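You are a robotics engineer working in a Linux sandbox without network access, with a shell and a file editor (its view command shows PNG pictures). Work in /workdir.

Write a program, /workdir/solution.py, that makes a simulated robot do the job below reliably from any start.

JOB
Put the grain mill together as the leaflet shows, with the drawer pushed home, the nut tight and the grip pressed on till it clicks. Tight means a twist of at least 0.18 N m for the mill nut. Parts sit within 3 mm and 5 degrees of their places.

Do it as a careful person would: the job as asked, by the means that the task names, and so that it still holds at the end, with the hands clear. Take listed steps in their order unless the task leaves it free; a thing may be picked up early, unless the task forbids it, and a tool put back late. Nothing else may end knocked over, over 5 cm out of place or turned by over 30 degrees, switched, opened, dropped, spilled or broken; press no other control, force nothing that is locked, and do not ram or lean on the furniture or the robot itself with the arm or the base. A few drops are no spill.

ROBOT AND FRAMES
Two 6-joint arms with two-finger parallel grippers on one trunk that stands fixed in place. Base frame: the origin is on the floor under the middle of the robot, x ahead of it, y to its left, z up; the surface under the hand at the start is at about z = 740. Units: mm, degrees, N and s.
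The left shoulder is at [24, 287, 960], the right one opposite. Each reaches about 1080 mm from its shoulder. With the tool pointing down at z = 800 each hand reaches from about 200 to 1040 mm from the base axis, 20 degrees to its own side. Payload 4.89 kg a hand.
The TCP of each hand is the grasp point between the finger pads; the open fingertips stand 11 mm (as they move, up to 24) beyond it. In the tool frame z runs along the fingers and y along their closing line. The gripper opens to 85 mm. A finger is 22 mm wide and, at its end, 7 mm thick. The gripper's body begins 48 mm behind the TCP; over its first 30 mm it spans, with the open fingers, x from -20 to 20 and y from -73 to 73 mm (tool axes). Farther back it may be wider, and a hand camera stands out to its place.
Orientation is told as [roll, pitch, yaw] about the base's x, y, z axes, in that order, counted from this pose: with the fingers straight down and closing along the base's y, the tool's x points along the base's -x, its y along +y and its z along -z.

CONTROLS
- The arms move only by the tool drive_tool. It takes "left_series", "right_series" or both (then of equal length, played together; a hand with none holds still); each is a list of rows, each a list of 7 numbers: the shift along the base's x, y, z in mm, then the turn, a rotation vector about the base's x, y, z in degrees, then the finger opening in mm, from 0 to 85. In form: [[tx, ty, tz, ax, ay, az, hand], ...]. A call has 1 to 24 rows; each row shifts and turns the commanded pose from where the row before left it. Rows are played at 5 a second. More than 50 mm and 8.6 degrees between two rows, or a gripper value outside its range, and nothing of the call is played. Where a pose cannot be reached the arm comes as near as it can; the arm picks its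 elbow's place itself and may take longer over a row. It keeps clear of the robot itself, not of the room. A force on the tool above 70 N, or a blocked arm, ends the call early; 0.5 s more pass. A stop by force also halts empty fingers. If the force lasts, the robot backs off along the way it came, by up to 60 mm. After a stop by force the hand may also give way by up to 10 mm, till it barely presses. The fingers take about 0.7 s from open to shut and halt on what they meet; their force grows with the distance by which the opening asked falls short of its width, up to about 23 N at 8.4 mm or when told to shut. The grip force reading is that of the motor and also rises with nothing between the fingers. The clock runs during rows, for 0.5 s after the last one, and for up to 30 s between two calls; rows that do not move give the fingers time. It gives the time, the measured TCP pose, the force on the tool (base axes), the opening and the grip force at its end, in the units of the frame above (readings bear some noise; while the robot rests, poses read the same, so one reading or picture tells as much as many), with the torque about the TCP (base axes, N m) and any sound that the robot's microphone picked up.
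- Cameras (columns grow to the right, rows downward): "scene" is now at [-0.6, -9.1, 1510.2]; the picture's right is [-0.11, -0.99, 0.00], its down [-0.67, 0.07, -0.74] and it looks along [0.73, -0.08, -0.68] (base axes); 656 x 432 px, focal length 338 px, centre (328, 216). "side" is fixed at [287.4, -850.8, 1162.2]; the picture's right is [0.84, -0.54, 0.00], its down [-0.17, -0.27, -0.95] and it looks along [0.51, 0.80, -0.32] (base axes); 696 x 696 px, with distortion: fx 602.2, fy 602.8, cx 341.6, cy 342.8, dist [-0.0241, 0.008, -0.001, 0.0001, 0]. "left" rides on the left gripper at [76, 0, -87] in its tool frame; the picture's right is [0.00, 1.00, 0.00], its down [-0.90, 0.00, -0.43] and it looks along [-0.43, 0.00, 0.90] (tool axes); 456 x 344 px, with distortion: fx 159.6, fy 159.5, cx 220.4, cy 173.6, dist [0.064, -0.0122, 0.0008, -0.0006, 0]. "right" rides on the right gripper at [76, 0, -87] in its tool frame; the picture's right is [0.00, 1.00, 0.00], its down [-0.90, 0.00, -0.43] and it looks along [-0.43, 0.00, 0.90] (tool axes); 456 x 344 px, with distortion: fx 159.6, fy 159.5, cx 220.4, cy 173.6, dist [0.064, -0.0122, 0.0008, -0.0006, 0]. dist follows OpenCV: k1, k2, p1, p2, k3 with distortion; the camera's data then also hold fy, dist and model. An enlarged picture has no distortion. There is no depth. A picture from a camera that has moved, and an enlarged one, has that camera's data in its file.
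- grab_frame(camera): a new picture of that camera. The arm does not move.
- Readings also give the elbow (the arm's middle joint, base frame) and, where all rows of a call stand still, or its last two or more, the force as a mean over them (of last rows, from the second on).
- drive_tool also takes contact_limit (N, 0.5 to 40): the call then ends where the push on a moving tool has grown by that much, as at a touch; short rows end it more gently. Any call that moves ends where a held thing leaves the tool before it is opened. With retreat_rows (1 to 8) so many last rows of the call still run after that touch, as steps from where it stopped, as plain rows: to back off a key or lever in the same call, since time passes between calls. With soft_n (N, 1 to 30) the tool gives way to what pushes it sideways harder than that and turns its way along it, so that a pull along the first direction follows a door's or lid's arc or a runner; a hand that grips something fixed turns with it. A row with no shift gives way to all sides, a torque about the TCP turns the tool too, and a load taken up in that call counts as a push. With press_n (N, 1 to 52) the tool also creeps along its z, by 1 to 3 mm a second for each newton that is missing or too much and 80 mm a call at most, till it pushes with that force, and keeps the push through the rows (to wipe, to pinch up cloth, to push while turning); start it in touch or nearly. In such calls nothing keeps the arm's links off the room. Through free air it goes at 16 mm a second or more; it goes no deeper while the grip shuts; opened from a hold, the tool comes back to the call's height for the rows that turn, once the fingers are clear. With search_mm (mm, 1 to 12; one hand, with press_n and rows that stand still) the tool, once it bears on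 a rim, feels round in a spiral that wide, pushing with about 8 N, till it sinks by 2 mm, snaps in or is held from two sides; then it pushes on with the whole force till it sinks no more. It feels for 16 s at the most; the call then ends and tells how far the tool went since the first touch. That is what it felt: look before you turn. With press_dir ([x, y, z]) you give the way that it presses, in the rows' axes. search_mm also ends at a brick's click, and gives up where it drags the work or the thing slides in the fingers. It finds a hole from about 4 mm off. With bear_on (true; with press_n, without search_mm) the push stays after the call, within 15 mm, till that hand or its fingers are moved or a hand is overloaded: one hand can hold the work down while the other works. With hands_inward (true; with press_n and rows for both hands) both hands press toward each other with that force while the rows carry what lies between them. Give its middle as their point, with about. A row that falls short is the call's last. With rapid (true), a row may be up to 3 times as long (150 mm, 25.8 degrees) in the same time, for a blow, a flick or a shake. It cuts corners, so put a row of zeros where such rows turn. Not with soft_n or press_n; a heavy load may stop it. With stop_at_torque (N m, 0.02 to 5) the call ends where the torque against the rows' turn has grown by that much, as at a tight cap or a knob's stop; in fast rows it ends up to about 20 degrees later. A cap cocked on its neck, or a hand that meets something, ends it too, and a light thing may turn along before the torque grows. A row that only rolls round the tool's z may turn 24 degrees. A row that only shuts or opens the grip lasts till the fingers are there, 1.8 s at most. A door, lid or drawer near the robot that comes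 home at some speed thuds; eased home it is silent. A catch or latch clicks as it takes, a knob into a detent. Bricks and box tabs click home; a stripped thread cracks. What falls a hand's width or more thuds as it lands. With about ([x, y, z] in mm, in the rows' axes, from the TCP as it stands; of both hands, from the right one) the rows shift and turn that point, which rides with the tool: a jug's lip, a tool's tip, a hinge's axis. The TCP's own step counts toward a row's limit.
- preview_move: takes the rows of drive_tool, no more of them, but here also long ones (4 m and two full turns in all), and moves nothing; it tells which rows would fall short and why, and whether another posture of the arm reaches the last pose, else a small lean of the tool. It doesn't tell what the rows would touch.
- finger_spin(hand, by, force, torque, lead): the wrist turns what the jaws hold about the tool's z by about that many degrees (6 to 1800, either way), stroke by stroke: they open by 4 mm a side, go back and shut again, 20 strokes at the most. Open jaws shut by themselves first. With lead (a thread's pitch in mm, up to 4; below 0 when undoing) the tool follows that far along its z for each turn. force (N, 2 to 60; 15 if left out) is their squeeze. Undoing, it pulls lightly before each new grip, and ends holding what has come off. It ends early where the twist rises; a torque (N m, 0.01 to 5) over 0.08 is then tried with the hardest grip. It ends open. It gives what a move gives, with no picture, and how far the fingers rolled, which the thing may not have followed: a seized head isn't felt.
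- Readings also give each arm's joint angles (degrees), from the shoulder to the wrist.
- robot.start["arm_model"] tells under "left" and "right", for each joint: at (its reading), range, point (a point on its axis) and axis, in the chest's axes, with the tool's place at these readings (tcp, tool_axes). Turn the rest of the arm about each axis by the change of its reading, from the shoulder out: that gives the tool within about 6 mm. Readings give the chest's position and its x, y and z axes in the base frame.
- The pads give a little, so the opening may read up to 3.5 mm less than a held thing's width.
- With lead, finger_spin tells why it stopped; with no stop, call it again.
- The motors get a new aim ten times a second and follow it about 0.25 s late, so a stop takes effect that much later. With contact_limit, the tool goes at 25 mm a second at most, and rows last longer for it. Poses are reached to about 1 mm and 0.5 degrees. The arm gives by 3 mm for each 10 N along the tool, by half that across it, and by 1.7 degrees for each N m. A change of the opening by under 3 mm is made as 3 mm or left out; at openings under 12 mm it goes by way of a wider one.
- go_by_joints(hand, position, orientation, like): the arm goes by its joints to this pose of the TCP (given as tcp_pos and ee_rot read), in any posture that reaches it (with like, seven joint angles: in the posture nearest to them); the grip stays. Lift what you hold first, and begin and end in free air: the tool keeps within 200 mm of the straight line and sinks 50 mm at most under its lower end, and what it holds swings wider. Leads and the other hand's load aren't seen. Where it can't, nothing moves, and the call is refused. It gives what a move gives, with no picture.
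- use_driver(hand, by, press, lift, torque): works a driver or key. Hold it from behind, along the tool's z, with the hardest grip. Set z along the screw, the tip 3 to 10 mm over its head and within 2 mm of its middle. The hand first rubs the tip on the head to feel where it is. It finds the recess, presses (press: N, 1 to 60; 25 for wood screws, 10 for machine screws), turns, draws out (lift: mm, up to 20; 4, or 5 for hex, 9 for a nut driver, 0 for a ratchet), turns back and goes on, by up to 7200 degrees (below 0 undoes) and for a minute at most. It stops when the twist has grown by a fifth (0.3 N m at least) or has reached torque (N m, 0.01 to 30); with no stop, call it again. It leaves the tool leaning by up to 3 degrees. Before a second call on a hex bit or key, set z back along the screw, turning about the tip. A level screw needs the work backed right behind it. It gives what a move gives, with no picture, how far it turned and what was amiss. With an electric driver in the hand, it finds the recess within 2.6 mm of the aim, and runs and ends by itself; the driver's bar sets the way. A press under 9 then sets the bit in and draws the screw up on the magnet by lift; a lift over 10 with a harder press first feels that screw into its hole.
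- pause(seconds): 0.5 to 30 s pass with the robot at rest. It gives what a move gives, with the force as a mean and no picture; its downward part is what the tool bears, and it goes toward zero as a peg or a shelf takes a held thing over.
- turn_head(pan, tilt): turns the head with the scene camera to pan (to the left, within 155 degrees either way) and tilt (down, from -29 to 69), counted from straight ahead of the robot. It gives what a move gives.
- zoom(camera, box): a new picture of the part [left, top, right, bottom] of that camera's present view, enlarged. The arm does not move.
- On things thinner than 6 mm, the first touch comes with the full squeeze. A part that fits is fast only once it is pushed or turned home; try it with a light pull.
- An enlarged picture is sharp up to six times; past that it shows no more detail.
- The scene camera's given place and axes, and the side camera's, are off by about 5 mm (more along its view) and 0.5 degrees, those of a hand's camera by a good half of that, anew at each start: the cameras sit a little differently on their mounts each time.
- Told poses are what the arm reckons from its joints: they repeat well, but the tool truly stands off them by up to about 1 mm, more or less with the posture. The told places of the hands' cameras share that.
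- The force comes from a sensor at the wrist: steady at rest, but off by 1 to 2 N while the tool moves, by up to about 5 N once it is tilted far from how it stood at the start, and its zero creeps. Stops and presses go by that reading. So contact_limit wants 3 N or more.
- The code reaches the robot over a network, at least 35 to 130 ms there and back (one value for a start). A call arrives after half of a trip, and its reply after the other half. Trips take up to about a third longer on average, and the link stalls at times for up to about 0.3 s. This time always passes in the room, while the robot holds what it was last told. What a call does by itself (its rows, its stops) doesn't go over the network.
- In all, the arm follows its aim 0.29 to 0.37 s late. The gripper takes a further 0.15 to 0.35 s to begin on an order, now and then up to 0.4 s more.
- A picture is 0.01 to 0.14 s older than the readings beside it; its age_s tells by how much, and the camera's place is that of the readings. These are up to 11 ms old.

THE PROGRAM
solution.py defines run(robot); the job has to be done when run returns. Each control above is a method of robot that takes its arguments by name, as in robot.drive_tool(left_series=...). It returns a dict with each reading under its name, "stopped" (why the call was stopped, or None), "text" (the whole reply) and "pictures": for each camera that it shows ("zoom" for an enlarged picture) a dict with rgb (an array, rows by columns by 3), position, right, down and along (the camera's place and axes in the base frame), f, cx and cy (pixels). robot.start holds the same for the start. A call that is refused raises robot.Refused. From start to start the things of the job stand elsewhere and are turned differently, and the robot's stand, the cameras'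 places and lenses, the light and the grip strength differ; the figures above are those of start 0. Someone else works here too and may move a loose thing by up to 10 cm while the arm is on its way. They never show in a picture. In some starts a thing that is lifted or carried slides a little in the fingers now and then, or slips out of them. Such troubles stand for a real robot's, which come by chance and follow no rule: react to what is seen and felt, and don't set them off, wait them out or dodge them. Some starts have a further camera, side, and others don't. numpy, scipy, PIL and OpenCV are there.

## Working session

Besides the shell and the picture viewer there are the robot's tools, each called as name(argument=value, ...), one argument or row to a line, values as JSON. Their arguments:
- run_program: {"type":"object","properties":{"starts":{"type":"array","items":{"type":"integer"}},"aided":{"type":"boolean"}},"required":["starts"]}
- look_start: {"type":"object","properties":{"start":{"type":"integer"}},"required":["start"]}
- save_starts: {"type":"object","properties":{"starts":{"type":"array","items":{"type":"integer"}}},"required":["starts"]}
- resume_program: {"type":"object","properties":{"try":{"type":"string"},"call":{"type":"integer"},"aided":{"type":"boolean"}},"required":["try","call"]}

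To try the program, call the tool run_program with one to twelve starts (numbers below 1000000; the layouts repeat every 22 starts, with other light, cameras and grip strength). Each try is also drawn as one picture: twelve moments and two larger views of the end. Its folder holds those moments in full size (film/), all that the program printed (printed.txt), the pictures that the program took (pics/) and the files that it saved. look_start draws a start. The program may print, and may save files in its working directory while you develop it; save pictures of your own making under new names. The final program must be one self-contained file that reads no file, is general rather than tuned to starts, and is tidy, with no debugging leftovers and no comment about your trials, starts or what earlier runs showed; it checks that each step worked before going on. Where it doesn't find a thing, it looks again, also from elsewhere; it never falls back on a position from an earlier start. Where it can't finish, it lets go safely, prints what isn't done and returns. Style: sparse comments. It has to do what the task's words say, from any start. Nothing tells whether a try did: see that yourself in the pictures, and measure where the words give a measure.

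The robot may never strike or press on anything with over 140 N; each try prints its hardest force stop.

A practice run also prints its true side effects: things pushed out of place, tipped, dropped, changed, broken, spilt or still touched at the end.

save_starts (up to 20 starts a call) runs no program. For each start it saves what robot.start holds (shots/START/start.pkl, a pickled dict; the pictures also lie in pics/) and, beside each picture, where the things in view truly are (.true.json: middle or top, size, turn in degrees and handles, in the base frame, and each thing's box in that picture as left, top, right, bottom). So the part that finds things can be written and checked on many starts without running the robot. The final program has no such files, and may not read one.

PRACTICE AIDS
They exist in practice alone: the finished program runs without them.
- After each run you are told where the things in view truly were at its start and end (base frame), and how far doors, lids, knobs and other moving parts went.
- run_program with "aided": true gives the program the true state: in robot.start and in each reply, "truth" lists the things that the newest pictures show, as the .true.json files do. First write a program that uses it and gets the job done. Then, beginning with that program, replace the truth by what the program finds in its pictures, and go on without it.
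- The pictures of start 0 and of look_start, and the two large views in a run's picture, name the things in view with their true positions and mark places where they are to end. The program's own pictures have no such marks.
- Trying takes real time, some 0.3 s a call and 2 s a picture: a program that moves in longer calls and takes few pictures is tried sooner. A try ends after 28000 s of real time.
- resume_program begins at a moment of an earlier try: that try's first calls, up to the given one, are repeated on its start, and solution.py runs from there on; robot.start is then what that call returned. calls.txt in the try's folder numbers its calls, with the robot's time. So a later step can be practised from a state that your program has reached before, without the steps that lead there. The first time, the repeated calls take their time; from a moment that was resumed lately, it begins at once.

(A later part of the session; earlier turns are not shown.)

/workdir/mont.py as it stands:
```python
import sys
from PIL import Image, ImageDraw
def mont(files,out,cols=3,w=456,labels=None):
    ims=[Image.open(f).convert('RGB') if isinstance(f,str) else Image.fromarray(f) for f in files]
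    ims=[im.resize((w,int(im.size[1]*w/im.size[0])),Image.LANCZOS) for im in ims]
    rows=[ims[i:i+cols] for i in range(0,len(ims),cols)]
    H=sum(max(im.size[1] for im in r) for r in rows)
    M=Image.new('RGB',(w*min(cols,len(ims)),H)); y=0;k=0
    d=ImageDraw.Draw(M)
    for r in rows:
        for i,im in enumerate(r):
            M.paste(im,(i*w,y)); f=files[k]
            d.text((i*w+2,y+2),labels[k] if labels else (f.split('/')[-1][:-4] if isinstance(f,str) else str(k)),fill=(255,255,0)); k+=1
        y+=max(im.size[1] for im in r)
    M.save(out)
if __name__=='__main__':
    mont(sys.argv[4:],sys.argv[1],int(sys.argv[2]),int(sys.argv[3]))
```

```bash
cd /workdir; cat src/g_work.py src/h_job.py
```

```text
# ---------------------------------------------------------------- taking and placing

ROUND = ('bed stone', 'hopper', 'washer', 'nut', 'grip')
SEEN = 0.45

# The grasps that may be used, the poses in which the part may be let go, and the offset from which it comes in.
Way = namedtuple('Way', 'grasps ends back')


def ring(radius, count):
    return np.array([(x, y, 0) for x, y in arc(0, 0, radius, 0, 360 - 360 / count, count)])


def best_fit(shape, starts, *arguments):
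    return max((fit(shape, T, *arguments) for T in starts), key=lambda result: result[1])


def levelled(name, pose):
    """A pose that is upright within the fit's error is made exactly so; a lying round part gets a level y."""
    tilt = angle_between(pose[:3, 2], UP)
    if tilt < 2:
        return nudged(pose, np.r_[0, 0, 0, np.degrees(np.cross(pose[:3, 2], UP))], apply(pose, SHAPES[name].middle))
    if name in ROUND and 40 < tilt < 140:
        return shift(*pose[:3, 3]) @ turn('z', heading(pose[:3, 2])) @ turn('y', tilt)
    return pose


class Worker(Cell):
    """Plans, takes and carries."""

    def place_costs(self, hand, hold, width, way, relief):
        ends = way.ends @ inverse(hold)
        cost = hand.strain(ends, relief, [width, width + 8])
        able = np.isfinite(cost)
        cost[able] += hand.strain(shift(*way.back) @ ends[able], relief, [width])
        return cost

    def pick_costs(self, hand, grasps, pose, relief):
        at = pose @ np.array([g.frame for g in grasps])
        turned = 3 - np.einsum('nij,ij->n', at[:, :3, :3], hand.pose[:3, :3])
        cost = np.array([g.cost for g in grasps]) + np.where(at[:, 2, 2] < -0.6, turned / 10, np.inf)
        for width, opening in {(g.width, g.opening) for g in grasps}:
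            alike = np.array([(g.width, g.opening) == (width, opening) for g in grasps])
            for poses, shut in ((at, True), (at @ shift(z=-20), False), (at @ shift(z=-45), False), (shift(z=25) @ at, False)):
                able = np.flatnonzero(np.isfinite(cost) & alike)
                cost[able] += hand.strain(poses[able], relief, [opening] + [width] * shut) * (1 if shut else 0.2)
        return cost

    def plan(self, name, way, hands=None):
        """The hand and grasp that take the part most easily from where it is to the end of the way, if any do."""
        relief, least, best = self.relief(name), np.inf, (None, None)
        for hand in hands or self.hands:
            picks = self.pick_costs(hand, way.grasps, self.poses[name], relief) + 0.3 * hand.parked
            for k in np.argsort(picks)[:80]:
                if picks[k] >= least:
                    break
                grasp = way.grasps[k]
                cost = picks[k] + self.place_costs(hand, inverse(grasp.settled), grasp.width, way, relief).min()
                if cost < least:
                    least, best = cost, (hand, grasp)
        log('plan', name, round(least, 1), best[0] and best[0].side, best[1] and (self.poses[name] @ best[1].frame)[:3, 2].round(2))  # DEV
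        return best

    def stances_near(self, hand, pose, points, things, offsets):
        """Of the offsets from a pose, those that are clear, with how well each shows the points."""
        relief, poses = self.relief(), np.array([shift(*offset) @ pose for offset in offsets])
        clear = hand.reaches(poses, relief, 1) & (relief.room(placed(poses, hand.body())) >= 10)
        return [(hand.sees(T, points, things).mean(), T) for T in poses[clear]]

    def aside(self, hand, name, near):
        """A list with the place beside and above `near` that shows a part best; empty if none is clear."""
        points = apply(self.poses[name], SHAPES[name].cloud)
        top = points[np.argsort(-points[:, 2])[:len(points) // 2]][::max(1, len(points) // 60)]
        offsets = [offset + UP * rise for offset in ring(75, 8) for rise in (25, 70)] + [-near[:3, 2] * 60]
        stances = self.stances_near(hand, near, top, self.things(name), offsets)
        return [T for _, T in sorted(stances, key=lambda r: distance(r[1], hand.pose) / 2000 - r[0])[:1]]

    def refit(self, name, views):
        """Fits a loose part to close views, from several starts if one does not settle it."""
        shape, pose = SHAPES[name], self.poses[name]
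        arguments = views, (4, 4, 3, 4, 4, 0.01 if name in ROUND else 5), (3, 2, 1.2, 0.7, 0.5), self.things(name), pose[:3, :3]
        found, share = best_fit(shape, [pose @ turn('z', a) for a in ((0, 20, 40) if name == 'runner' else (0,))], *arguments)
        if share > 0.65:
            return found, share
        sight = unit(pose[:3, 3] - views[-1].pose[:3, 3])
        return best_fit(shape, [found] + [shift(*d) @ pose for d in (-9 * sight, 9 * sight, *ring(5, 4))], *arguments)

    def study(self, hand, name, stances, views=()):
        """Looks at a loose part from each stance and corrects its pose; returns all the views."""
        shape, views, found = SHAPES[name], list(views), self.poses[name]
        for T in stances:
            hand.travel(T)
            latest = hand.view_of(apply(self.poses[name], shape.cloud))
            views += latest
            found, share = self.refit(name, views) if latest else (found, 0.0)
            still = fit(shape, found, latest, (1, 1, 1, 0.01, 0.01, 0.01), (0.8,), self.things(name))[1]
            log('study', name, round(share, 2), round(still, 2), 'moved', (found[:3, 3] - self.poses[name][:3, 3]).round(1), 'tilt', round(angle_between(found[:3, 2], UP), 1), err(name, found))  # DEV
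            snap('study_' + name, views, [(shape, found)])  # DEV
            if min(share, still) < SEEN:
                raise Setback(f'the {name} is not where it was')
        self.poses[name] = levelled(name, found)
        return views

    def find_slot(self, hand, views):
        """Turns the bed stone's pose so that its x runs along the slot; returns whether a mouth of it showed clearly."""
        name = 'bed stone'
        pose, others, relief = furrows_aligned(self.poses[name], views), self.things(name), self.relief()
        mouths = np.array([pose @ turn('z', a) @ shift(29.1, 0, 3) for a in range(0, 360, 30)])
        places = ((-38, 0, 0, 75), (-25, 20, 0, 75), (-25, 0, 70, 75), (-25, 0, -70, 75), (0, -30, 120, 70),
                  (0, -30, -120, 70), (-38, 0, 0, 150), (-20, 0, 110, 130), (-20, 0, -110, 130))
        stances = np.array([shift(*pose[:3, 3]) @ turn('z', a) @ turn('y', lean) @ DOWN @ shift(x, y, -back)
                            for a in range(0, 360, 20) for lean, x, y, back in places])
        stances = stances[hand.reaches(stances, relief, 3) & (relief.room(placed(stances, hand.body())) >= 10)]
        shows = np.zeros((len(stances), 6))
        for k, T in enumerate(stances):
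            facing = np.einsum('ij,ij->i', unit(apply(T, CAMERA[:3, 3]) - mouths[:, :3, 3]), mouths[:, :3, 0])
            shows[k] = (facing * hand.sees(T, mouths[:, :3, 3], others, 1)).reshape(2, 6).max(0)
        dark, shown = np.zeros(6), np.zeros(6)
        for _ in range(4):
            gain = np.maximum(np.minimum(shows, 0.6) - shown, 0).sum(1)
            if gain.max(initial=0) < 0.1:
                break
            k = np.argmax(gain - np.array([np.linalg.norm(twist_between(T, hand.pose)) for T in stances]) / 400)
            hand.travel(stances[k])
            for view in hand.view_of(apply(pose, SHAPES[name].cloud), 4):
                near = fit(SHAPES[name], pose, [view], (1, 1, 1, 0.01, 0.01, 0.01), (1.2, 0.7, 0.4), others)[0]
                seen, facing = notch_evidence(near, view, others)
                dark = np.where(facing > shown, seen, dark)
                log('notch', seen, facing, shows[k])  # DEV
                snap('notch', [view], [(SHAPES[name], near)])  # DEV
            shown = np.maximum(shown, shows[k])
            if dark.max() > 0.28:
                break
        self.poses[name] = pose @ turn('z', 30 * np.argmax(dark))
        log('slot', dark, err(name, self.poses[name]))  # DEV
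        return np.diff(np.sort(dark))[-1] > (0.15 if shown.min() < 0.4 else 0.06)

    def close_on(self, hand, name, grasp):
        """Moves in and shuts the fingers; returns where the intended grasp lies in the tool's frame."""
        at = self.poses[name] @ grasp.frame
        hand.settle(at @ shift(z=-32))
        if hand.feel(at[:3, 2] * 26, 5, 4) or hand.feel(at[:3, 3] - hand.pose[:3, 3], 4, 1.5):
            if distance(hand.pose, at) > 2.5:
                hand.slide(at[:3, 2] * -45)
                raise Setback(f'the fingers met something on the way to the {name}')
            hand.slide(UP * 1.2)
        hand.set_fingers(0)
        log('closed', name, hand.width, hand.read('grip_force'), hand.read('force'), (hand.pose[:3, 3] - at[:3, 3]).round(1))  # DEV
        if not -4.5 < hand.width - grasp.width < 3:
            hand.withdraw(grasp.opening)
            raise Setback(f'the fingers did not close on the {name}')
        return inverse(hand.pose) @ at

    def take(self, name, way, slot=False):
        """Takes a part up in a grasp that suits the way; returns the hand, or None if there is no such grasp."""
        hand, grasp = self.plan(name, way)
        if hand is None:
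            return None
        hand.set_fingers(grasp.opening)
        before = self.poses[name] @ grasp.frame @ shift(z=-45)
        views = self.study(hand, name, [*self.aside(hand, name, before), before])
        if slot and not self.find_slot(hand, views):
            return None
        grasp = self.plan(name, way, [hand])[1]
        if grasp is None:
            return None
        before = self.poses[name] @ grasp.frame @ shift(z=-45)
        if abs(hand.opening - grasp.opening) > 1:
            hand.set_fingers(grasp.opening)
        if distance(before, hand.pose) > 12 or np.linalg.norm(twist_between(before, hand.pose)) > 25:
            self.study(hand, name, [before], views)
        miss = self.close_on(hand, name, grasp)
        hand.holds, hand.held_width = name, hand.width
        hand.hold = shift(miss[0, 3], 0, miss[2, 3]) @ inverse(grasp.settled)
        pose, mill = self.poses.pop(name), self.poses['housing']
        threaded = np.hypot(*(pose - mill)[:2, 3]) < 6
        hand.slide(UP * (mill[2, 3] + SHAFT_TOP + 15 - pose[2, 3] if threaded else 25), 5)
        log('lifted', hand.width, hand.read('force'), hand.read('moment'))  # DEV
        hand.check_hold()
        return hand

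    def check_load(self, hand):
        """Measures how the part sits in the fingers."""
        shape, tool = SHAPES[hand.holds], hand.pose
        expected = tool @ hand.hold
        views = hand.view_of(apply(expected, shape.cloud), 12)
        arguments = views, (1.5, 0.7, 1.5, 2, 4, 2), (2, 1.2, 0.7, 0.4), self.things(), tool[:3, :3]
        pose, share = fit(shape, expected, *arguments)
        if share < 0.7:
            slides = itertools.product((-5, 0, 5), (-4, 0, 4, 8), (-10, 0, 10))
            pose, share = best_fit(shape, [pose] + [tool @ shift(x, 0, z) @ turn('y', a) @ hand.hold for x, z, a in slides], *arguments)
        if hand.holds in ROUND:
            pose = pose @ turn('z', -twist_between(np.eye(4), inverse(expected) @ pose)[2])
        log('load', hand.holds, round(share, 2), (apply(inverse(tool) @ pose, shape.middle) - apply(hand.hold, shape.middle)).round(2), twist_between(hand.hold, inverse(tool) @ pose).round(1), err(hand.holds, pose))  # DEV
        snap('load_' + hand.holds, views, [(shape, pose)])  # DEV
        if share < SEEN:
            raise Setback(f'the {hand.holds} has shifted in the fingers')
        hand.hold = inverse(tool) @ pose

    def best_end(self, hand, way):
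        """The index of the end that suits the held part best."""
        cost = self.place_costs(hand, hand.hold, hand.held_width, way, self.relief())
        roll = hand.arm.joints(way.ends @ inverse(hand.hold))[:, 5] - hand.arm.joints(hand.pose)[5]
        cost += np.nan_to_num(np.abs(roll)) / 200
        if np.isinf(cost.min()):
            raise Setback(f'the {hand.holds} cannot be placed from this grasp')
        return np.argmin(cost)

    def let_go(self, hand, gap=14):
        name, hand.holds = hand.holds, None
        self.poses[name] = hand.pose @ hand.hold
        hand.withdraw(hand.held_width + gap)

    def way_aside(self, name):
        """To the roomiest spot on each side of the table's near part."""
        shape, relief = SHAPES[name], self.relief(name)
        front = max([T[0, 3] - 250 for key, T in self.poses.items() if key.startswith('board')], default=600)
        taken = np.argwhere(relief.height[::4, ::4] > TABLE + 1) * 4 * Relief.CELL + Relief.ORIGIN
        rest = resting(shape, LOOKS[name].attitudes[0])
        ends = []
        for hand in self.hands:
            spots = np.array([(x, y * hand.outward) for x in max(front, 480) + np.arange(0, 200, 20) for y in range(40, 460, 20)])
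            room = np.minimum(cKDTree(taken).query(spots)[0] - shape.radius, 90)
            x, y = spots[np.argmax(room - np.linalg.norm(spots - (600, 260 * hand.outward), axis=1) / 10)]
            ends += [shift(x, y, TABLE) @ turn('z', a) @ rest for a in range(0, 360, 20)]
        return Way(GRASPS[name] + SPARE_GRASPS.get(name, []), np.array(ends), UP * 40)

    def put_down(self, hand):
        name, way = hand.holds, self.way_aside(hand.holds)
        end = way.ends[self.best_end(hand, way)]
        hand.travel(shift(*way.back) @ end @ inverse(hand.hold))
        self.check_load(hand)
        goal = end @ inverse(hand.hold)
        hand.follow([shift(z=14) @ goal], 10, contact_limit=6)
        hand.sink(goal[2, 3] - 6)
        self.let_go(hand)
        self.poses[name] = end
        log('put down', name, end[:3, 3])  # DEV

    def set_aside(self, name):
        """Moves a part to an open spot, or else the nearest loose part that hems it in."""
        loose = [other for other in PARTS if other in self.poses and other not in self.fitted]
        for other in sorted(loose, key=lambda other: distance(self.poses[other], self.poses[name]))[:3]:
            hand = self.take(other, self.way_aside(other))
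            if hand:
                return self.put_down(hand)
        raise Setback(f'the {name} cannot be reached')
# ---------------------------------------------------------------- the job

SEATS = {'drawer': shift(0, -49.3, 13.5), 'bed stone': shift(z=84), 'runner': shift(z=104.5), 'hopper': shift(z=81),
         'crank': shift(z=180.2), 'washer': shift(z=188.2), 'nut': shift(z=192), 'grip': shift(CRANK_THROW, 0, 188.2)}
PERIOD = {'bed stone': 180, 'runner': 60, 'crank': 360}
# How far above its seat a part may be when the fingers leave it.
SHORT_OF_SEAT = {'nut': 9.5, 'grip': 12.0}
DRAWER_AJAR = 24.0
PITCH = 1.5
TIGHT = 0.18


class Assembler(Worker):
    def draw_near(self):
        """Slides the housing by its shaft to where both hands can work on it from above."""
        mill, relief = self.poses['housing'], self.relief('housing')
        boards = [T[0, 3] for name, T in self.poses.items() if name.startswith('board')]
< truncated lines 265-270 >
...wanted * share, side, 0]) for share in (1, 0.8, 0.6, 0.4) for side in range(-60, 61, 10)]
        rooms = [relief.room(np.vstack(rim + np.linspace(0.15, 1, 12)[:, None, None] * move), 0) for move in moves]
        move, room = max(zip(moves, rooms), key=lambda r: (r[1] >= 5, -r[0][0], r[1], -abs(mill[1, 3] + r[0][1]) - 2 * abs(r[0][1])))
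        log('move', move, room)  # DEV
        grasps = [g._replace(cost=g.cost + 12 * (1 - abs(unit(move) @ (mill @ g.frame)[:3, 1]))) for g in SHAFT_GRASPS]
        hand, grasp = self.plan('housing', Way(grasps, np.array([shift(*move) @ mill]), -move / 2))
        if hand is None or room < 2:
            return
        hand.set_fingers(grasp.opening)
        hand.travel(mill @ grasp.frame @ shift(z=-70))
        if fit(SHAPES['housing'], mill, hand.view_of(apply(mill, SHAPES['housing'].cloud)), (2, 2, 1, 0.02, 0.02, 1),
               (2, 1.2, 0.8), self.things('housing'))[1] < SEEN:
            raise Setback('the housing is not where it was')
        self.close_on(hand, 'housing', grasp)
        start = hand.pose
        hand.feel(move, 32, 5)
        self.note('housing', shift(*hand.pose[:3, 3] - start[:3, 3]) @ mill)
        hand.withdraw(grasp.opening, 70)
        self.measure(hand, 'housing', shift(z=60) @ hand.pose, apply(self.poses['housing'], SHAFT_TIP.cloud))

    def seat(self, name):
        mill = self.poses['housing']
        if name == 'crank':
            return mill @ SEATS[name] @ turn('z', wrap(twist_between(mill, self.poses['runner'])[2], 60))
        if name == 'grip':
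            return mill @ turn('z', twist_between(mill, self.poses['crank'])[2]) @ SEATS[name]
        return mill @ SEATS[name]

    def way_in(self, name):
        seat = self.seat(name)
        if name == 'drawer':
            return Way(GRASPS[name], np.array([seat @ shift(y=-DRAWER_AJAR)]), seat[:3, 1] * (DRAWER_AJAR - 105))
        ends = np.array([seat @ turn('z', a) for a in range(0, 360, PERIOD.get(name, 20))])
        return Way(GRASPS[name], ends, UP * (self.tip_height(name) + 25 - seat[2, 3]))

    def tip_height(self, name):
        """The height of the shaft's or pin's tip that the part has to pass."""
        return self.poses['crank'][2, 3] + PIN_TIP.high[2] if name == 'grip' else self.poses['housing'][2, 3] + SHAFT_TOP

    def bring(self, name):
        """Gets a part into a hand, in a grasp from which it can be fitted."""
        for attempt in range(6):
            hand = self.take(name, self.way_in(name), slot=name == 'bed stone')
            if hand:
                return hand
            if attempt % 2:
                self.set_aside(name)
        raise Setback(f'no grasp suits the {name}')

    def measure(self, hand, name, pose, focus):
        """Measures the housing, or the crank on it, from two places near a pose; returns close views of the focus."""
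        shape, known = SHAPES[name], self.poses[name]
        offsets = [o + UP * 12 for radius in (40, 75) for o in ring(radius, 8)]
        stances = self.stances_near(hand, pose, focus[::max(1, len(focus) // 20)], self.things(), offsets)
        if not stances:
            raise Setback(f'there is no room to look at the {name}')

        def merit(pair):
            (sight, first), (other_sight, second) = pair
            return (sight + other_sight + min(distance(first, second), 90) / 150
                    - distance(first, hand.pose) / 3000 - distance(second, pose) / 500)

        wide, close = [], []
        for _, T in max(itertools.product(stances, stances), key=merit):
            hand.travel(T)
            wide += hand.view_of(apply(known, shape.cloud))
            close += hand.view_of(focus, 16)
        arguments = wide, (5, 5, 0.7, 0.03, 0.03, 3), (4, 3, 2, 1.2, 0.7), self.things(name)
        found, share = fit(shape, known, *arguments)
        if share < 0.6:
            found, share = best_fit(shape, [found] + [known @ turn('z', a) for a in (-12, 12, -24, 24)], *arguments)
        log('mill', name, round(share, 2), (found[:3, 3] - known[:3, 3]).round(1), round(twist_between(known, found)[2], 1), err(name, found))  # DEV
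        snap('mill', wide + close, [(shape, found)])  # DEV
        if share < SEEN:
            raise Setback(f'the {name} is not where it was')
        self.note(name, found)
        return close

    def present(self, hand):
        """Carries the held part before its place and measures both; returns the pose in which the part is to end."""
        name, way = hand.holds, self.way_in(hand.holds)
        k, rise = self.best_end(hand, way), UP * (30 if name == 'drawer' else 0)
        base, tip = ('crank', PIN_TIP) if name == 'grip' else ('housing', SHAFT_TIP)
        focus = [(x, -50, z) for x in (-44, 44) for z in (15, 40, 68)] if name == 'drawer' else tip.cloud
        views = self.measure(hand, base, shift(*way.back + rise) @ way.ends[k] @ inverse(hand.hold), apply(self.poses[base], focus))
        end = self.way_in(name).ends[k]
        if name == 'crank':
            starts = [self.poses['runner'] @ turn('z', a) for a in (0, -10, 10, -20, 20, 30)]
            found, share = best_fit(HEX, starts, views, (1, 1, 0.5, 0.01, 0.01, 4), (1.2, 0.7, 0.4), self.things())
            log('hex', round(share, 2), round(twist_between(self.poses['runner'], found)[2], 1), err('runner', found))  # DEV
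            snap('hex', views, [(HEX, found)])  # DEV
            self.poses['runner'] = self.poses['runner'] @ turn('z', twist_between(self.poses['runner'], found)[2])
            end = self.seat(name)
        if name != 'drawer':
            found, share = fit(tip, self.poses[base], views, (1.5, 1.5, 0.7, 0.01, 0.01, 0.01), (1.2, 0.7, 0.4, 0.25), self.things(base))
            log('tip', round(share, 2), (found - self.poses[base])[:3, 3].round(2))  # DEV
            if share > SEEN:
                self.note(base, found)
                end[:3, 3] = apply(found, (CRANK_THROW, 0, 8) if name == 'grip' else SEATS[name][:3, 3])
        hand.travel(shift(*way.back + rise) @ end @ inverse(hand.hold))
        self.check_load(hand)
        return end

    def confirm(self, hand, name, end, within=2.5):
        """Looks whether a part that was let go sits as meant, and notes it as fitted."""
        shape, self.poses[name] = SHAPES[name], end
        views = hand.view_of(apply(end, shape.cloud))
        for T in self.aside(hand, name, hand.pose):
            hand.travel(T)
            views += hand.view_of(apply(end, shape.cloud))
        spread = (1.5, 1.5, 2, 1, 1, 0.01 if name in ROUND else 4)
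        starts = [shift(z=4) @ end] + [end @ turn('z', a) for a in ((0, -8, 8) if name == 'crank' else (0,))]
        found, share = best_fit(shape, starts, views, spread, (2, 1.2, 0.7, 0.5), self.things(name))
        off, tilt = (inverse(end) @ found)[:3, 3], angle_between(found[:3, 2], UP)
        log('confirm', name, round(share, 2), off.round(1), round(tilt, 1), round(twist_between(end, found)[2], 1), err(name, found))  # DEV
        snap('confirm_' + name, views, [(shape, found)])  # DEV
        if share < SEEN or np.abs(off).max() > within or tilt > 4:
            self.poses[name] = found
            raise Setback(f'the {name} does not sit in its place')
        self.poses[name] = end @ turn('z', twist_between(end, found)[2])
        self.fitted.append(name)

    def fit_drawer(self):
        hand = self.bring('drawer')
        for _ in range(3):
            end, back = self.present(hand), self.way_in('drawer').back
            goal = shift(z=2.2) @ end @ inverse(hand.hold)
            hand.settle(shift(*back) @ goal)
            hand.feel(-back, 5, 3)
            if distance(hand.pose, goal) < 12:
                hand.slide(UP * -1.5)
                self.let_go(hand, 8)
                return self.push_drawer()
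            hand.follow([shift(*back) @ goal], 10)
        raise Setback('the drawer does not slide in')

    def push_with(self, pushes, back, but):
        """The hand and the pose, of those given, in which shut fingers push most easily, coming from `back`."""
        relief = self.relief(*but)
        costs = [hand.strain(pushes, relief, [0]) + hand.strain(shift(*back) @ pushes, relief, [0]) + hand.parked
                 + np.nan_to_num(np.abs(hand.arm.joints(pushes) - hand.arm.joints(hand.pose))[:, 5]) / 300 for hand in self.hands]
        if np.isinf(np.min(costs)):
            raise Setback('there is no room to push')
        h, k = np.unravel_index(np.argmin(costs), np.shape(costs))
        self.hands[h].set_fingers(0)
        return self.hands[h], pushes[k]

    def push_drawer(self):
        home = self.seat('drawer')
        back = home[:3, 1] * ((inverse(home) @ self.poses['drawer'])[1, 3] - 12)
        pushes = np.array([home @ shift(0, -38, 21) @ turn('x', lean) @ turn('z', a) @ DOWN @ shift(z=-fingertip(0))
                           for a in (90, -90) for lean in (0, 20)])
        hand, push = self.push_with(pushes[::2] if len(self.fitted) < 3 else pushes[1::2], back, ['drawer'])
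        hand.travel(shift(*back - push[:3, 2] * 45) @ push)
        hand.follow([shift(*back) @ push], 5, contact_limit=5)
        hand.feel(-back + home[:3, 1] * 6, 7, 1.5)
        log('pushed', (inverse(home) @ (hand.pose - push))[:3, 3].round(1))  # DEV
        hand.slide(home[:3, 1] * -15)
        hand.withdraw(60, 70)
        self.confirm(hand, 'drawer', home)

    def thread(self, hand, end):
        """Passes the held part over the shaft or pin and down to its seat; if that fails, lifts it off again."""
        name, goal = hand.holds, end @ inverse(hand.hold)
        above = shift(z=self.tip_height(name) + 4 - end[2, 3]) @ goal
        hand.settle(above)
        height, stalls = np.inf, 0
        while stalls < 2:
            before, height = height, hand.sink(goal[2, 3] - 3) - 3
            log('bears', name, (hand.pose - goal)[:3, 3].round(1), hand.read('force'))  # DEV
            if height < SHORT_OF_SEAT.get(name, 2.0):
                return True
            stalls += before - height < 1.5
            if stalls and name == 'crank':
                hand.rows([np.r_[0, 0, 0, 0, 0, a] for a in [1.5] * 5 + [-1.5] * 10 + [1.5] * 5], press_n=3, press_dir=[0, 0, -1])
            if stalls < 2:
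                hand.rows([np.zeros(6)], press_n=5, search_mm=3, press_dir=[0, 0, -1])
                hand.slide(UP * 1.5)
        hand.slide(UP * (above[2, 3] + 20 - hand.pose[2, 3]), 5)
        return False

    def set_on(self, name):
        """Brings a part and sets it on the shaft or pin; returns the hand that still holds it, and its seat."""
        hand = self.bring(name)
        for _ in range(2):
            end = self.present(hand)
            if self.thread(hand, end):
                return hand, end
        raise Setback(f'the {name} does not go on')

    def fit_on_shaft(self, name):
        hand, end = self.set_on(name)
        self.let_go(hand)
        self.confirm(hand, name, end)
        if name == 'crank':
            self.aim_crank()

    def aim_crank(self):
        """Turns the crank by its pin until it points as on the leaflet."""
        for _ in range(4):
            goal = self.poses['housing'] @ SEATS['crank']
            spin = twist_between(self.poses['crank'], goal)[2]
            if abs(spin) < 2.5:
                return
            arc_of = [nudged(np.eye(4), np.r_[0, 0, 0, UP * a], goal[:3, 3]) for a in np.linspace(0, np.clip(spin, -60, 60), 13)[1:]]
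            hand, grasp = self.plan('crank', Way(PIN_GRASPS, arc_of[-1:] @ self.poses['crank'], UP * 30))
            if hand is None:
                break
            hand.set_fingers(grasp.opening)
            hand.travel(self.poses['crank'] @ grasp.frame @ shift(z=-45))
            self.close_on(hand, 'crank', grasp)
            start = hand.pose
            hand.follow(arc_of @ start, 12, contact_limit=10)
            turned = self.poses['crank'] @ turn('z', twist_between(start, hand.pose)[2])
            hand.withdraw(grasp.opening)
            self.fitted.remove('crank')
            self.confirm(hand, 'crank', turned)
        raise Setback('the crank does not point as on the leaflet')

    def fit_nut(self):
        hand, end = self.set_on('nut')
        hand.holds, self.poses['nut'] = None, end
        self.tighten(hand)
        self.confirm(hand, 'nut', end)

    def tighten(self, hand):
        """Spins the nut down, then turns it on in small steps until the wrist reads a lasting twist."""
        seat, twists = self.seat('nut'), []
        for _ in range(6):
            stopped = self.call('finger_spin', hand=hand.side, by=720, lead=PITCH, torque=0.3)['stopped']
            hand.opening = hand.width
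            log('spun', stopped, self.reading.get('fingers rolled'), (hand.pose - seat)[:3, 3].round(1), hand.read('ee_rot'))  # DEV
            if stopped:
                break
        for _ in range(4):
            grasps = np.array([seat @ g.frame for g in GRASPS['nut']])
            roll = hand.arm.joints(grasps)[:, 5]
            hand.follow(hand.sweep(hand.pose, grasps[np.nanargmin(np.abs(roll) + grasps[:, 2, 3])], 45))
            zero = hand.read('moment')[2]
            hand.set_fingers(0)
            for _ in range(20):
                hand.rows([np.r_[0, 0, 0, 0, 0, -3.0]])
                twists.append(hand.read('moment')[2] - zero)
                if sum(t > 0.3 for t in twists) == 3:
                    break
            hand.set_fingers(46)
            log('twists', np.array(twists[-20:]).round(2))  # DEV
            if sum(t > 0.3 for t in twists) == 3:
                break
        hand.slide(UP * 40)
        if sorted(twists)[-3] < 1.25 * TIGHT:
            raise Setback('the nut is not tight')

    def fit_grip(self):
        hand, end = self.set_on('grip')
        self.let_go(hand)
        self.press_grip(end)

    def press_grip(self, end):
        """Presses on the grip's top with shut fingers, harder and harder until it clicks."""
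        pushes = np.array([end @ shift(z=SHAPES['grip'].high[2]) @ turn('z', a) @ DOWN @ shift(z=-fingertip(0)) for a in range(0, 360, 30)])
        hand, push = self.push_with(pushes, UP * 40, ['grip'])
        hand.travel(shift(z=40) @ push)
        hand.settle(shift(z=SHORT_OF_SEAT['grip'] + 6) @ push)
        hand.feel(UP * -(SHORT_OF_SEAT['grip'] + 10), 4)
        for force in (10, 14, 18, 22, 27, 33, 40):
            if 'snap' in self.sounds or hand.pose[2, 3] < push[2, 3] - 14:
                break
            hand.rows([np.zeros(6)] * 10, press_n=force)
            log('press', force, (hand.pose - push)[:3, 3].round(1), hand.read('force'), self.sounds)  # DEV
        hand.slide(UP * 12, 3)
        hand.withdraw(60, 35)
        if 'snap' not in self.sounds:
            raise Setback('the grip did not click')
        self.confirm(hand, 'grip', end)

    def fit_part(self, name):
        special = {'drawer': self.fit_drawer, 'nut': self.fit_nut, 'grip': self.fit_grip}
        special[name]() if name in special else self.fit_on_shaft(name)
```

```bash
cd /workdir; sed -n 12,26p src/h_job.py; for s in 1 2 3 4; do echo == $s; grep -v "feel.*None" runs/023_start$s/log.txt | tail -14; done
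```

```text
class Assembler(Worker):
    def draw_near(self):
        """Slides the housing by its shaft to where both hands can work on it from above."""
        mill, relief = self.poses['housing'], self.relief('housing')
        boards = [T[0, 3] for name, T in self.poses.items() if name.startswith('board')]
        wanted = np.clip(min(boards, default=mill[0, 3]) - 200, 620, 690) - mill[0, 3]
        if wanted > -40:
            return
        rim = apply(mill, [(x, y, 4) for x, y in rounded_square(84.7, 18)])
        rim = np.concatenate([np.linspace(a, b, 12) for a, b in zip(rim, np.roll(rim, 1, 0))])
        moves = [np.array([wanted * share, side, 0]) for share in (1, 0.8, 0.6, 0.4) for side in range(-60, 61, 10)]
        rooms = [relief.room(np.vstack(rim + np.linspace(0.15, 1, 12)[:, None, None] * move), 0) for move in moves]
        move, room = max(zip(moves, rooms), key=lambda r: (r[1] >= 5, -r[0][0], r[1], -abs(mill[1, 3] + r[0][1]) - 2 * abs(r[0][1])))
        log('move', move, room)  # DEV
== 1
 151.8 study drawer 0.73 0.85 moved [ 0.  -1.1  2.3] tilt 0.3 ERR[-0.  -1.9  2.5] yaw0.4 t0
 151.8 plan drawer 3.0 right [-0.  0. -1.]
 160.8 closed drawer 8.0 34.6 [0.7 1.  0.9] [0.2 0.3 0.1]
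 162.7 lifted 8.0 [ 1.4  0.4 -1.6] [-0.14  0.21 -0.02]
 170.2 mill housing 0.77 [ 0.3 -3.3 -0.1] -0.2 ERR[ 1.5 -1.4  1.3] yaw-0.0 t0
 172.3 load drawer 0.74 [-1.86  0.12  4.03] [-0.2 -2.4 -0.3] ERR[ 0.3 -2.2  1. ] yaw0.1 t3
 180.0 feel [79.5 15.4 -0.1] stopped in row 14 [504.   13.7 823.4] [ 0.9 -0.2 -0.5] 8.0
 185.9 mill housing 0.78 [0.2 0.1 0.2] 0.0 ERR[ 1.6 -1.4  1.5] yaw0.0 t0
 188.0 load drawer 0.72 [ 0.27 -0.11  0.64] [0.5 0.1 0. ] ERR[ 0.6 -1.4  0.7] yaw0.2 t0
 216.1 feel [41.1  8.  -0. ] stopped in row 24 [536.2  20.2 799.7] [-0.3  0.   0.1] 0.0
 216.1 pushed [-0.7 -2.6  0.3]
 222.2 confirm drawer 0.79 [ 0.2 -1.9  2.7] 0.5 0.0 ERR[-0.3 -1.8  3.7] yaw0.0 t0
 222.2 SETBACK the drawer does not sit in its place
 223.3 STATE fail 119
== 2
 134.9 STATE near 67
 134.9 plan drawer 3.3 left [-0. -0. -1.]
 141.0 study drawer 0.81 0.86 moved [0.7 1.  0.7] tilt 0.2 ERR[0.5 0.1 0.7] yaw0.2 t0
 143.2 study drawer 0.76 0.85 moved [0.8 1.  0.7] tilt 0.3 ERR[0.7 0.1 0.8] yaw0.2 t0
 143.2 plan drawer 3.0 left [-0.  0. -1.]
 151.6 closed drawer 8.0 28.9 [-0.2 -1.   0.8] [-0.2 -0.1  0.1]
 153.4 lifted 8.0 [-0.3 -1.  -1.7] [ 0.18 -0.06 -0.01]
 159.4 mill housing 0.73 [-0.1  0.2 -0.9] 0.3 ERR[ 0.2  1.3 -0.7] yaw-0.2 t0
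 161.7 load drawer 0.76 [0.33 1.01 0.47] [-0.5 -0.2  0.2] ERR[ 0.7 -0.   0.5] yaw-0.0 t1
 197.5 feel [-40.8  11.1   0. ] stopped in row 4  [727.4 112.6 797.2] [ 1.6  0.1 -0.2] 0.0
 197.5 pushed [ 0.3 -0.9  0. ]
 203.6 confirm drawer 0.84 [-1.7 -0.3  4.1] 0.9 -0.3 ERR[ 0.  -1.4  3.1] yaw-0.4 t0
 203.6 SETBACK the drawer does not sit in its place
 204.7 STATE fail 109
== 3
 442.8 feel [ -0.   -0.  -13.2] stopped in row 7  [698.6 -69.3 949.8] [-0.1  0.5 -1.6] 34.0
 442.8 bears crank [-0.6 -0.1  7.6] [-0.1  0.5 -1.6]
 448.6 feel [-0.  -0.  -3.8] stopped in row 4  [699.4 -69.1 941.9] [ 0.2  0.7 -1.8] 33.6
 451.4 feel [-0.  -0.  -4.6] stopped in row 5  [699.6 -69.3 941.8] [ 0.4  0.7 -1.6] 33.6
 451.4 bears crank [ 0.4 -0.1 -0.4] [ 0.4  0.7 -1.6]
 456.6 confirm crank 0.76 [ 0.4 -0.3  0.1] 0.5 0.6 ERR[ 1.  -0.5  0.8] yaw-0.2 t0
 457.8 STATE crank 253
 457.8 plan washer 1.9 right [ 0.  0. -1.]
 462.9 study washer 0.84 0.9 moved [-0.2 -0.3 -0.7] tilt 1.0 ERR[ 0.7 -1.2 -0.8] yaw90.5 t0
 465.2 study washer 0.84 0.9 moved [-0.2  0.7  1.4] tilt 1.1 ERR[ 0.7 -0.3  1.3] yaw90.5 t0
 465.2 plan washer 1.9 right [-0.  0. -1.]
 474.9 closed washer 0.0 28.1 [-0.3 -0.1  3.9] [0.4 0.5 1.6]
 478.3 SETBACK the fingers did not close on the washer
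 479.4 STATE fail 267
== 4
 146.4 STATE near 65
 146.4 plan drawer 3.4 right [ 0.  0. -1.]
 157.4 study drawer 0.84 0.88 moved [-0.4 -0.5  1.9] tilt 0.1 ERR[-0.4 -1.6  2.5] yaw0.6 t0
 159.6 study drawer 0.83 0.87 moved [-0.4 -0.5  1.7] tilt 0.1 ERR[-0.4 -1.5  2.4] yaw0.6 t0
 159.6 plan drawer 3.0 right [-0. -0. -1.]
 169.2 closed drawer 8.1 25.5 [0.1 0.6 0.6] [0.1 0.1 0.4]
 171.2 lifted 8.1 [ 0.4  0.3 -1.2] [ 0.    0.08 -0.03]
 179.0 mill housing 0.75 [-1.1 -1.3 -0.4] 0.6 ERR[-0.1 -0.6  1.8] yaw0.0 t0
 181.4 load drawer 0.77 [0.27 0.95 0.87] [-0.2  0.3 -0.1] ERR[-0.2 -2.   1.3] yaw0.1 t0
 211.7 feel [40.  10.7  0. ] stopped in row 4  [553.1 -21.9 799.2] [-0.5  0.7  0.2] 0.0
 211.7 pushed [-0.7 -1.4 -0.4]
 218.6 confirm drawer 0.78 [ 0.  -2.8  3.3] 1.7 -0.6 ERR[-0.4 -1.4  3.3] yaw-0.6 t0
 218.6 SETBACK the drawer does not sit in its place
 219.9 STATE fail 106
```

```bash
cd /workdir; ls runs/023_start1 runs/023_start3; cat dev/env.py dev/sv.py
```

```text
runs/023_start1:
calls.txt
film
film.png
log.txt
pics
printed.txt
replies.txt
snap_001_mill.jpg
snap_001_mill.pkl
snap_002_study_drawer.jpg
snap_002_study_drawer.pkl
snap_003_study_drawer.jpg
snap_003_study_drawer.pkl
snap_004_mill.jpg
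snap_004_mill.pkl
snap_005_load_drawer.jpg
snap_005_load_drawer.pkl
snap_006_mill.jpg
snap_006_mill.pkl
snap_007_load_drawer.jpg
snap_007_load_drawer.pkl
snap_008_confirm_drawer.jpg
snap_008_confirm_drawer.pkl
snap_009_fail.jpg
snap_009_fail.pkl
snap_010_fail.jpg
snap_010_fail.pkl
solution.py
state_explored.pkl
state_fail.pkl
state_near.pkl

runs/023_start3:
calls.txt
film
film.png
log.txt
pics
printed.txt
replies.txt
snap_001_mill.jpg
snap_001_mill.pkl
snap_002_study_drawer.jpg
snap_002_study_drawer.pkl
snap_003_study_drawer.jpg
snap_003_study_drawer.pkl
snap_004_mill.jpg
snap_004_mill.pkl
snap_005_load_drawer.jpg
snap_005_load_drawer.pkl
snap_006_confirm_drawer.jpg
snap_006_confirm_drawer.pkl
snap_007_study_bed_stone.jpg
snap_007_study_bed_stone.pkl
snap_008_study_bed_stone.jpg
snap_008_study_bed_stone.pkl
snap_009_notch.jpg
snap_009_notch.pkl
snap_010_notch.jpg
snap_010_notch.pkl
snap_011_study_bed_stone.jpg
snap_011_study_bed_stone.pkl
snap_012_mill.jpg
snap_012_mill.pkl
snap_013_load_bed_stone.jpg
snap_013_load_bed_stone.pkl
snap_014_confirm_bed_stone.jpg
snap_014_confirm_bed_stone.pkl
snap_015_study_runner.jpg
snap_015_study_runner.pkl
snap_016_study_runner.jpg
snap_016_study_runner.pkl
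snap_017_mill.jpg
snap_017_mill.pkl
snap_018_load_runner.jpg
snap_018_load_runner.pkl
snap_019_confirm_runner.jpg
snap_019_confirm_runner.pkl
snap_020_study_hopper.jpg
snap_020_study_hopper.pkl
snap_021_study_hopper.jpg
snap_021_study_hopper.pkl
snap_022_mill.jpg
snap_022_mill.pkl
snap_023_load_hopper.jpg
snap_023_load_hopper.pkl
snap_024_confirm_hopper.jpg
snap_024_confirm_hopper.pkl
snap_025_study_crank.jpg
snap_025_study_crank.pkl
snap_026_study_crank.jpg
snap_026_study_crank.pkl
snap_027_mill.jpg
snap_027_mill.pkl
snap_028_hex.jpg
snap_028_hex.pkl
snap_029_load_crank.jpg
snap_029_load_crank.pkl
snap_030_confirm_crank.jpg
snap_030_confirm_crank.pkl
snap_031_study_washer.jpg
snap_031_study_washer.pkl
snap_032_study_washer.jpg
snap_032_study_washer.pkl
snap_033_fail.jpg
snap_033_fail.pkl
snap_034_fail.jpg
snap_034_fail.pkl
solution.py
state_bed_stone.pkl
state_crank.pkl
state_drawer.pkl
state_explored.pkl
state_fail.pkl
state_hopper.pkl
state_near.pkl
state_runner.pkl
import sys,glob,os,pickle,json,time
sys.path[:0]=['/workdir','/workdir/dev']
for _f in sorted(glob.glob('/workdir/src/*.py')): exec(compile(open(_f).read(),_f,'exec'))
from mont import mont
TRUE={'mill housing':'housing','flour drawer':'drawer','bed stone':'bed stone','runner stone':'runner','hopper':'hopper','crank':'crank','thrust washer':'washer','mill nut':'nut','crank grip':'grip','stone board':'board','crank board':'board','mill leaflet':'leaflet'}
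def overlay(v,items,z=1,col=(255,0,0)):
    im=cv2.resize(v.rgb,None,fx=z,fy=z,interpolation=cv2.INTER_CUBIC)
    for s,T in items:
        idx=v.outline(s,T,most=900)
        if len(idx)==0: continue
        uv=v.project(s,T,idx)[1]
        for u in uv: cv2.circle(im,tuple(int(x) for x in np.round(((u+.5)*z-.5)*8)),4,col,-1,cv2.LINE_AA,3)
    return im
exec(open('/workdir/dev/env.py').read())
def load(run,s):
    S=pickle.load(open(f'/workdir/runs/{run}_start{s}/survey.pkl','rb')); m=S.get('mounts',{'left':np.eye(4),'right':np.eye(4)})
    V=[View(l['pic'],l['hand'],m,[(Gripper.at(l['w']).shape,l['pose'])]) for l in S['views']]
    return S,V
def true_pose(t):
    n=TRUE[t['name']]; s=SHAPES[n]
    return shift(*t['centre'])@turn('z',t['yaw'])@shift(*-s.middle)
def load_snap(f):
    S=pickle.load(open(f,'rb')); V=[]
    for l in S['views']:
        V.append(View(l['pic'],l['hand'],{l['hand']:l['mount']},[(Gripper.at(l['w']).shape,l['pose'])]+[(SHAPES[k],T) for k,T in l['load']]))
    return S,V
```

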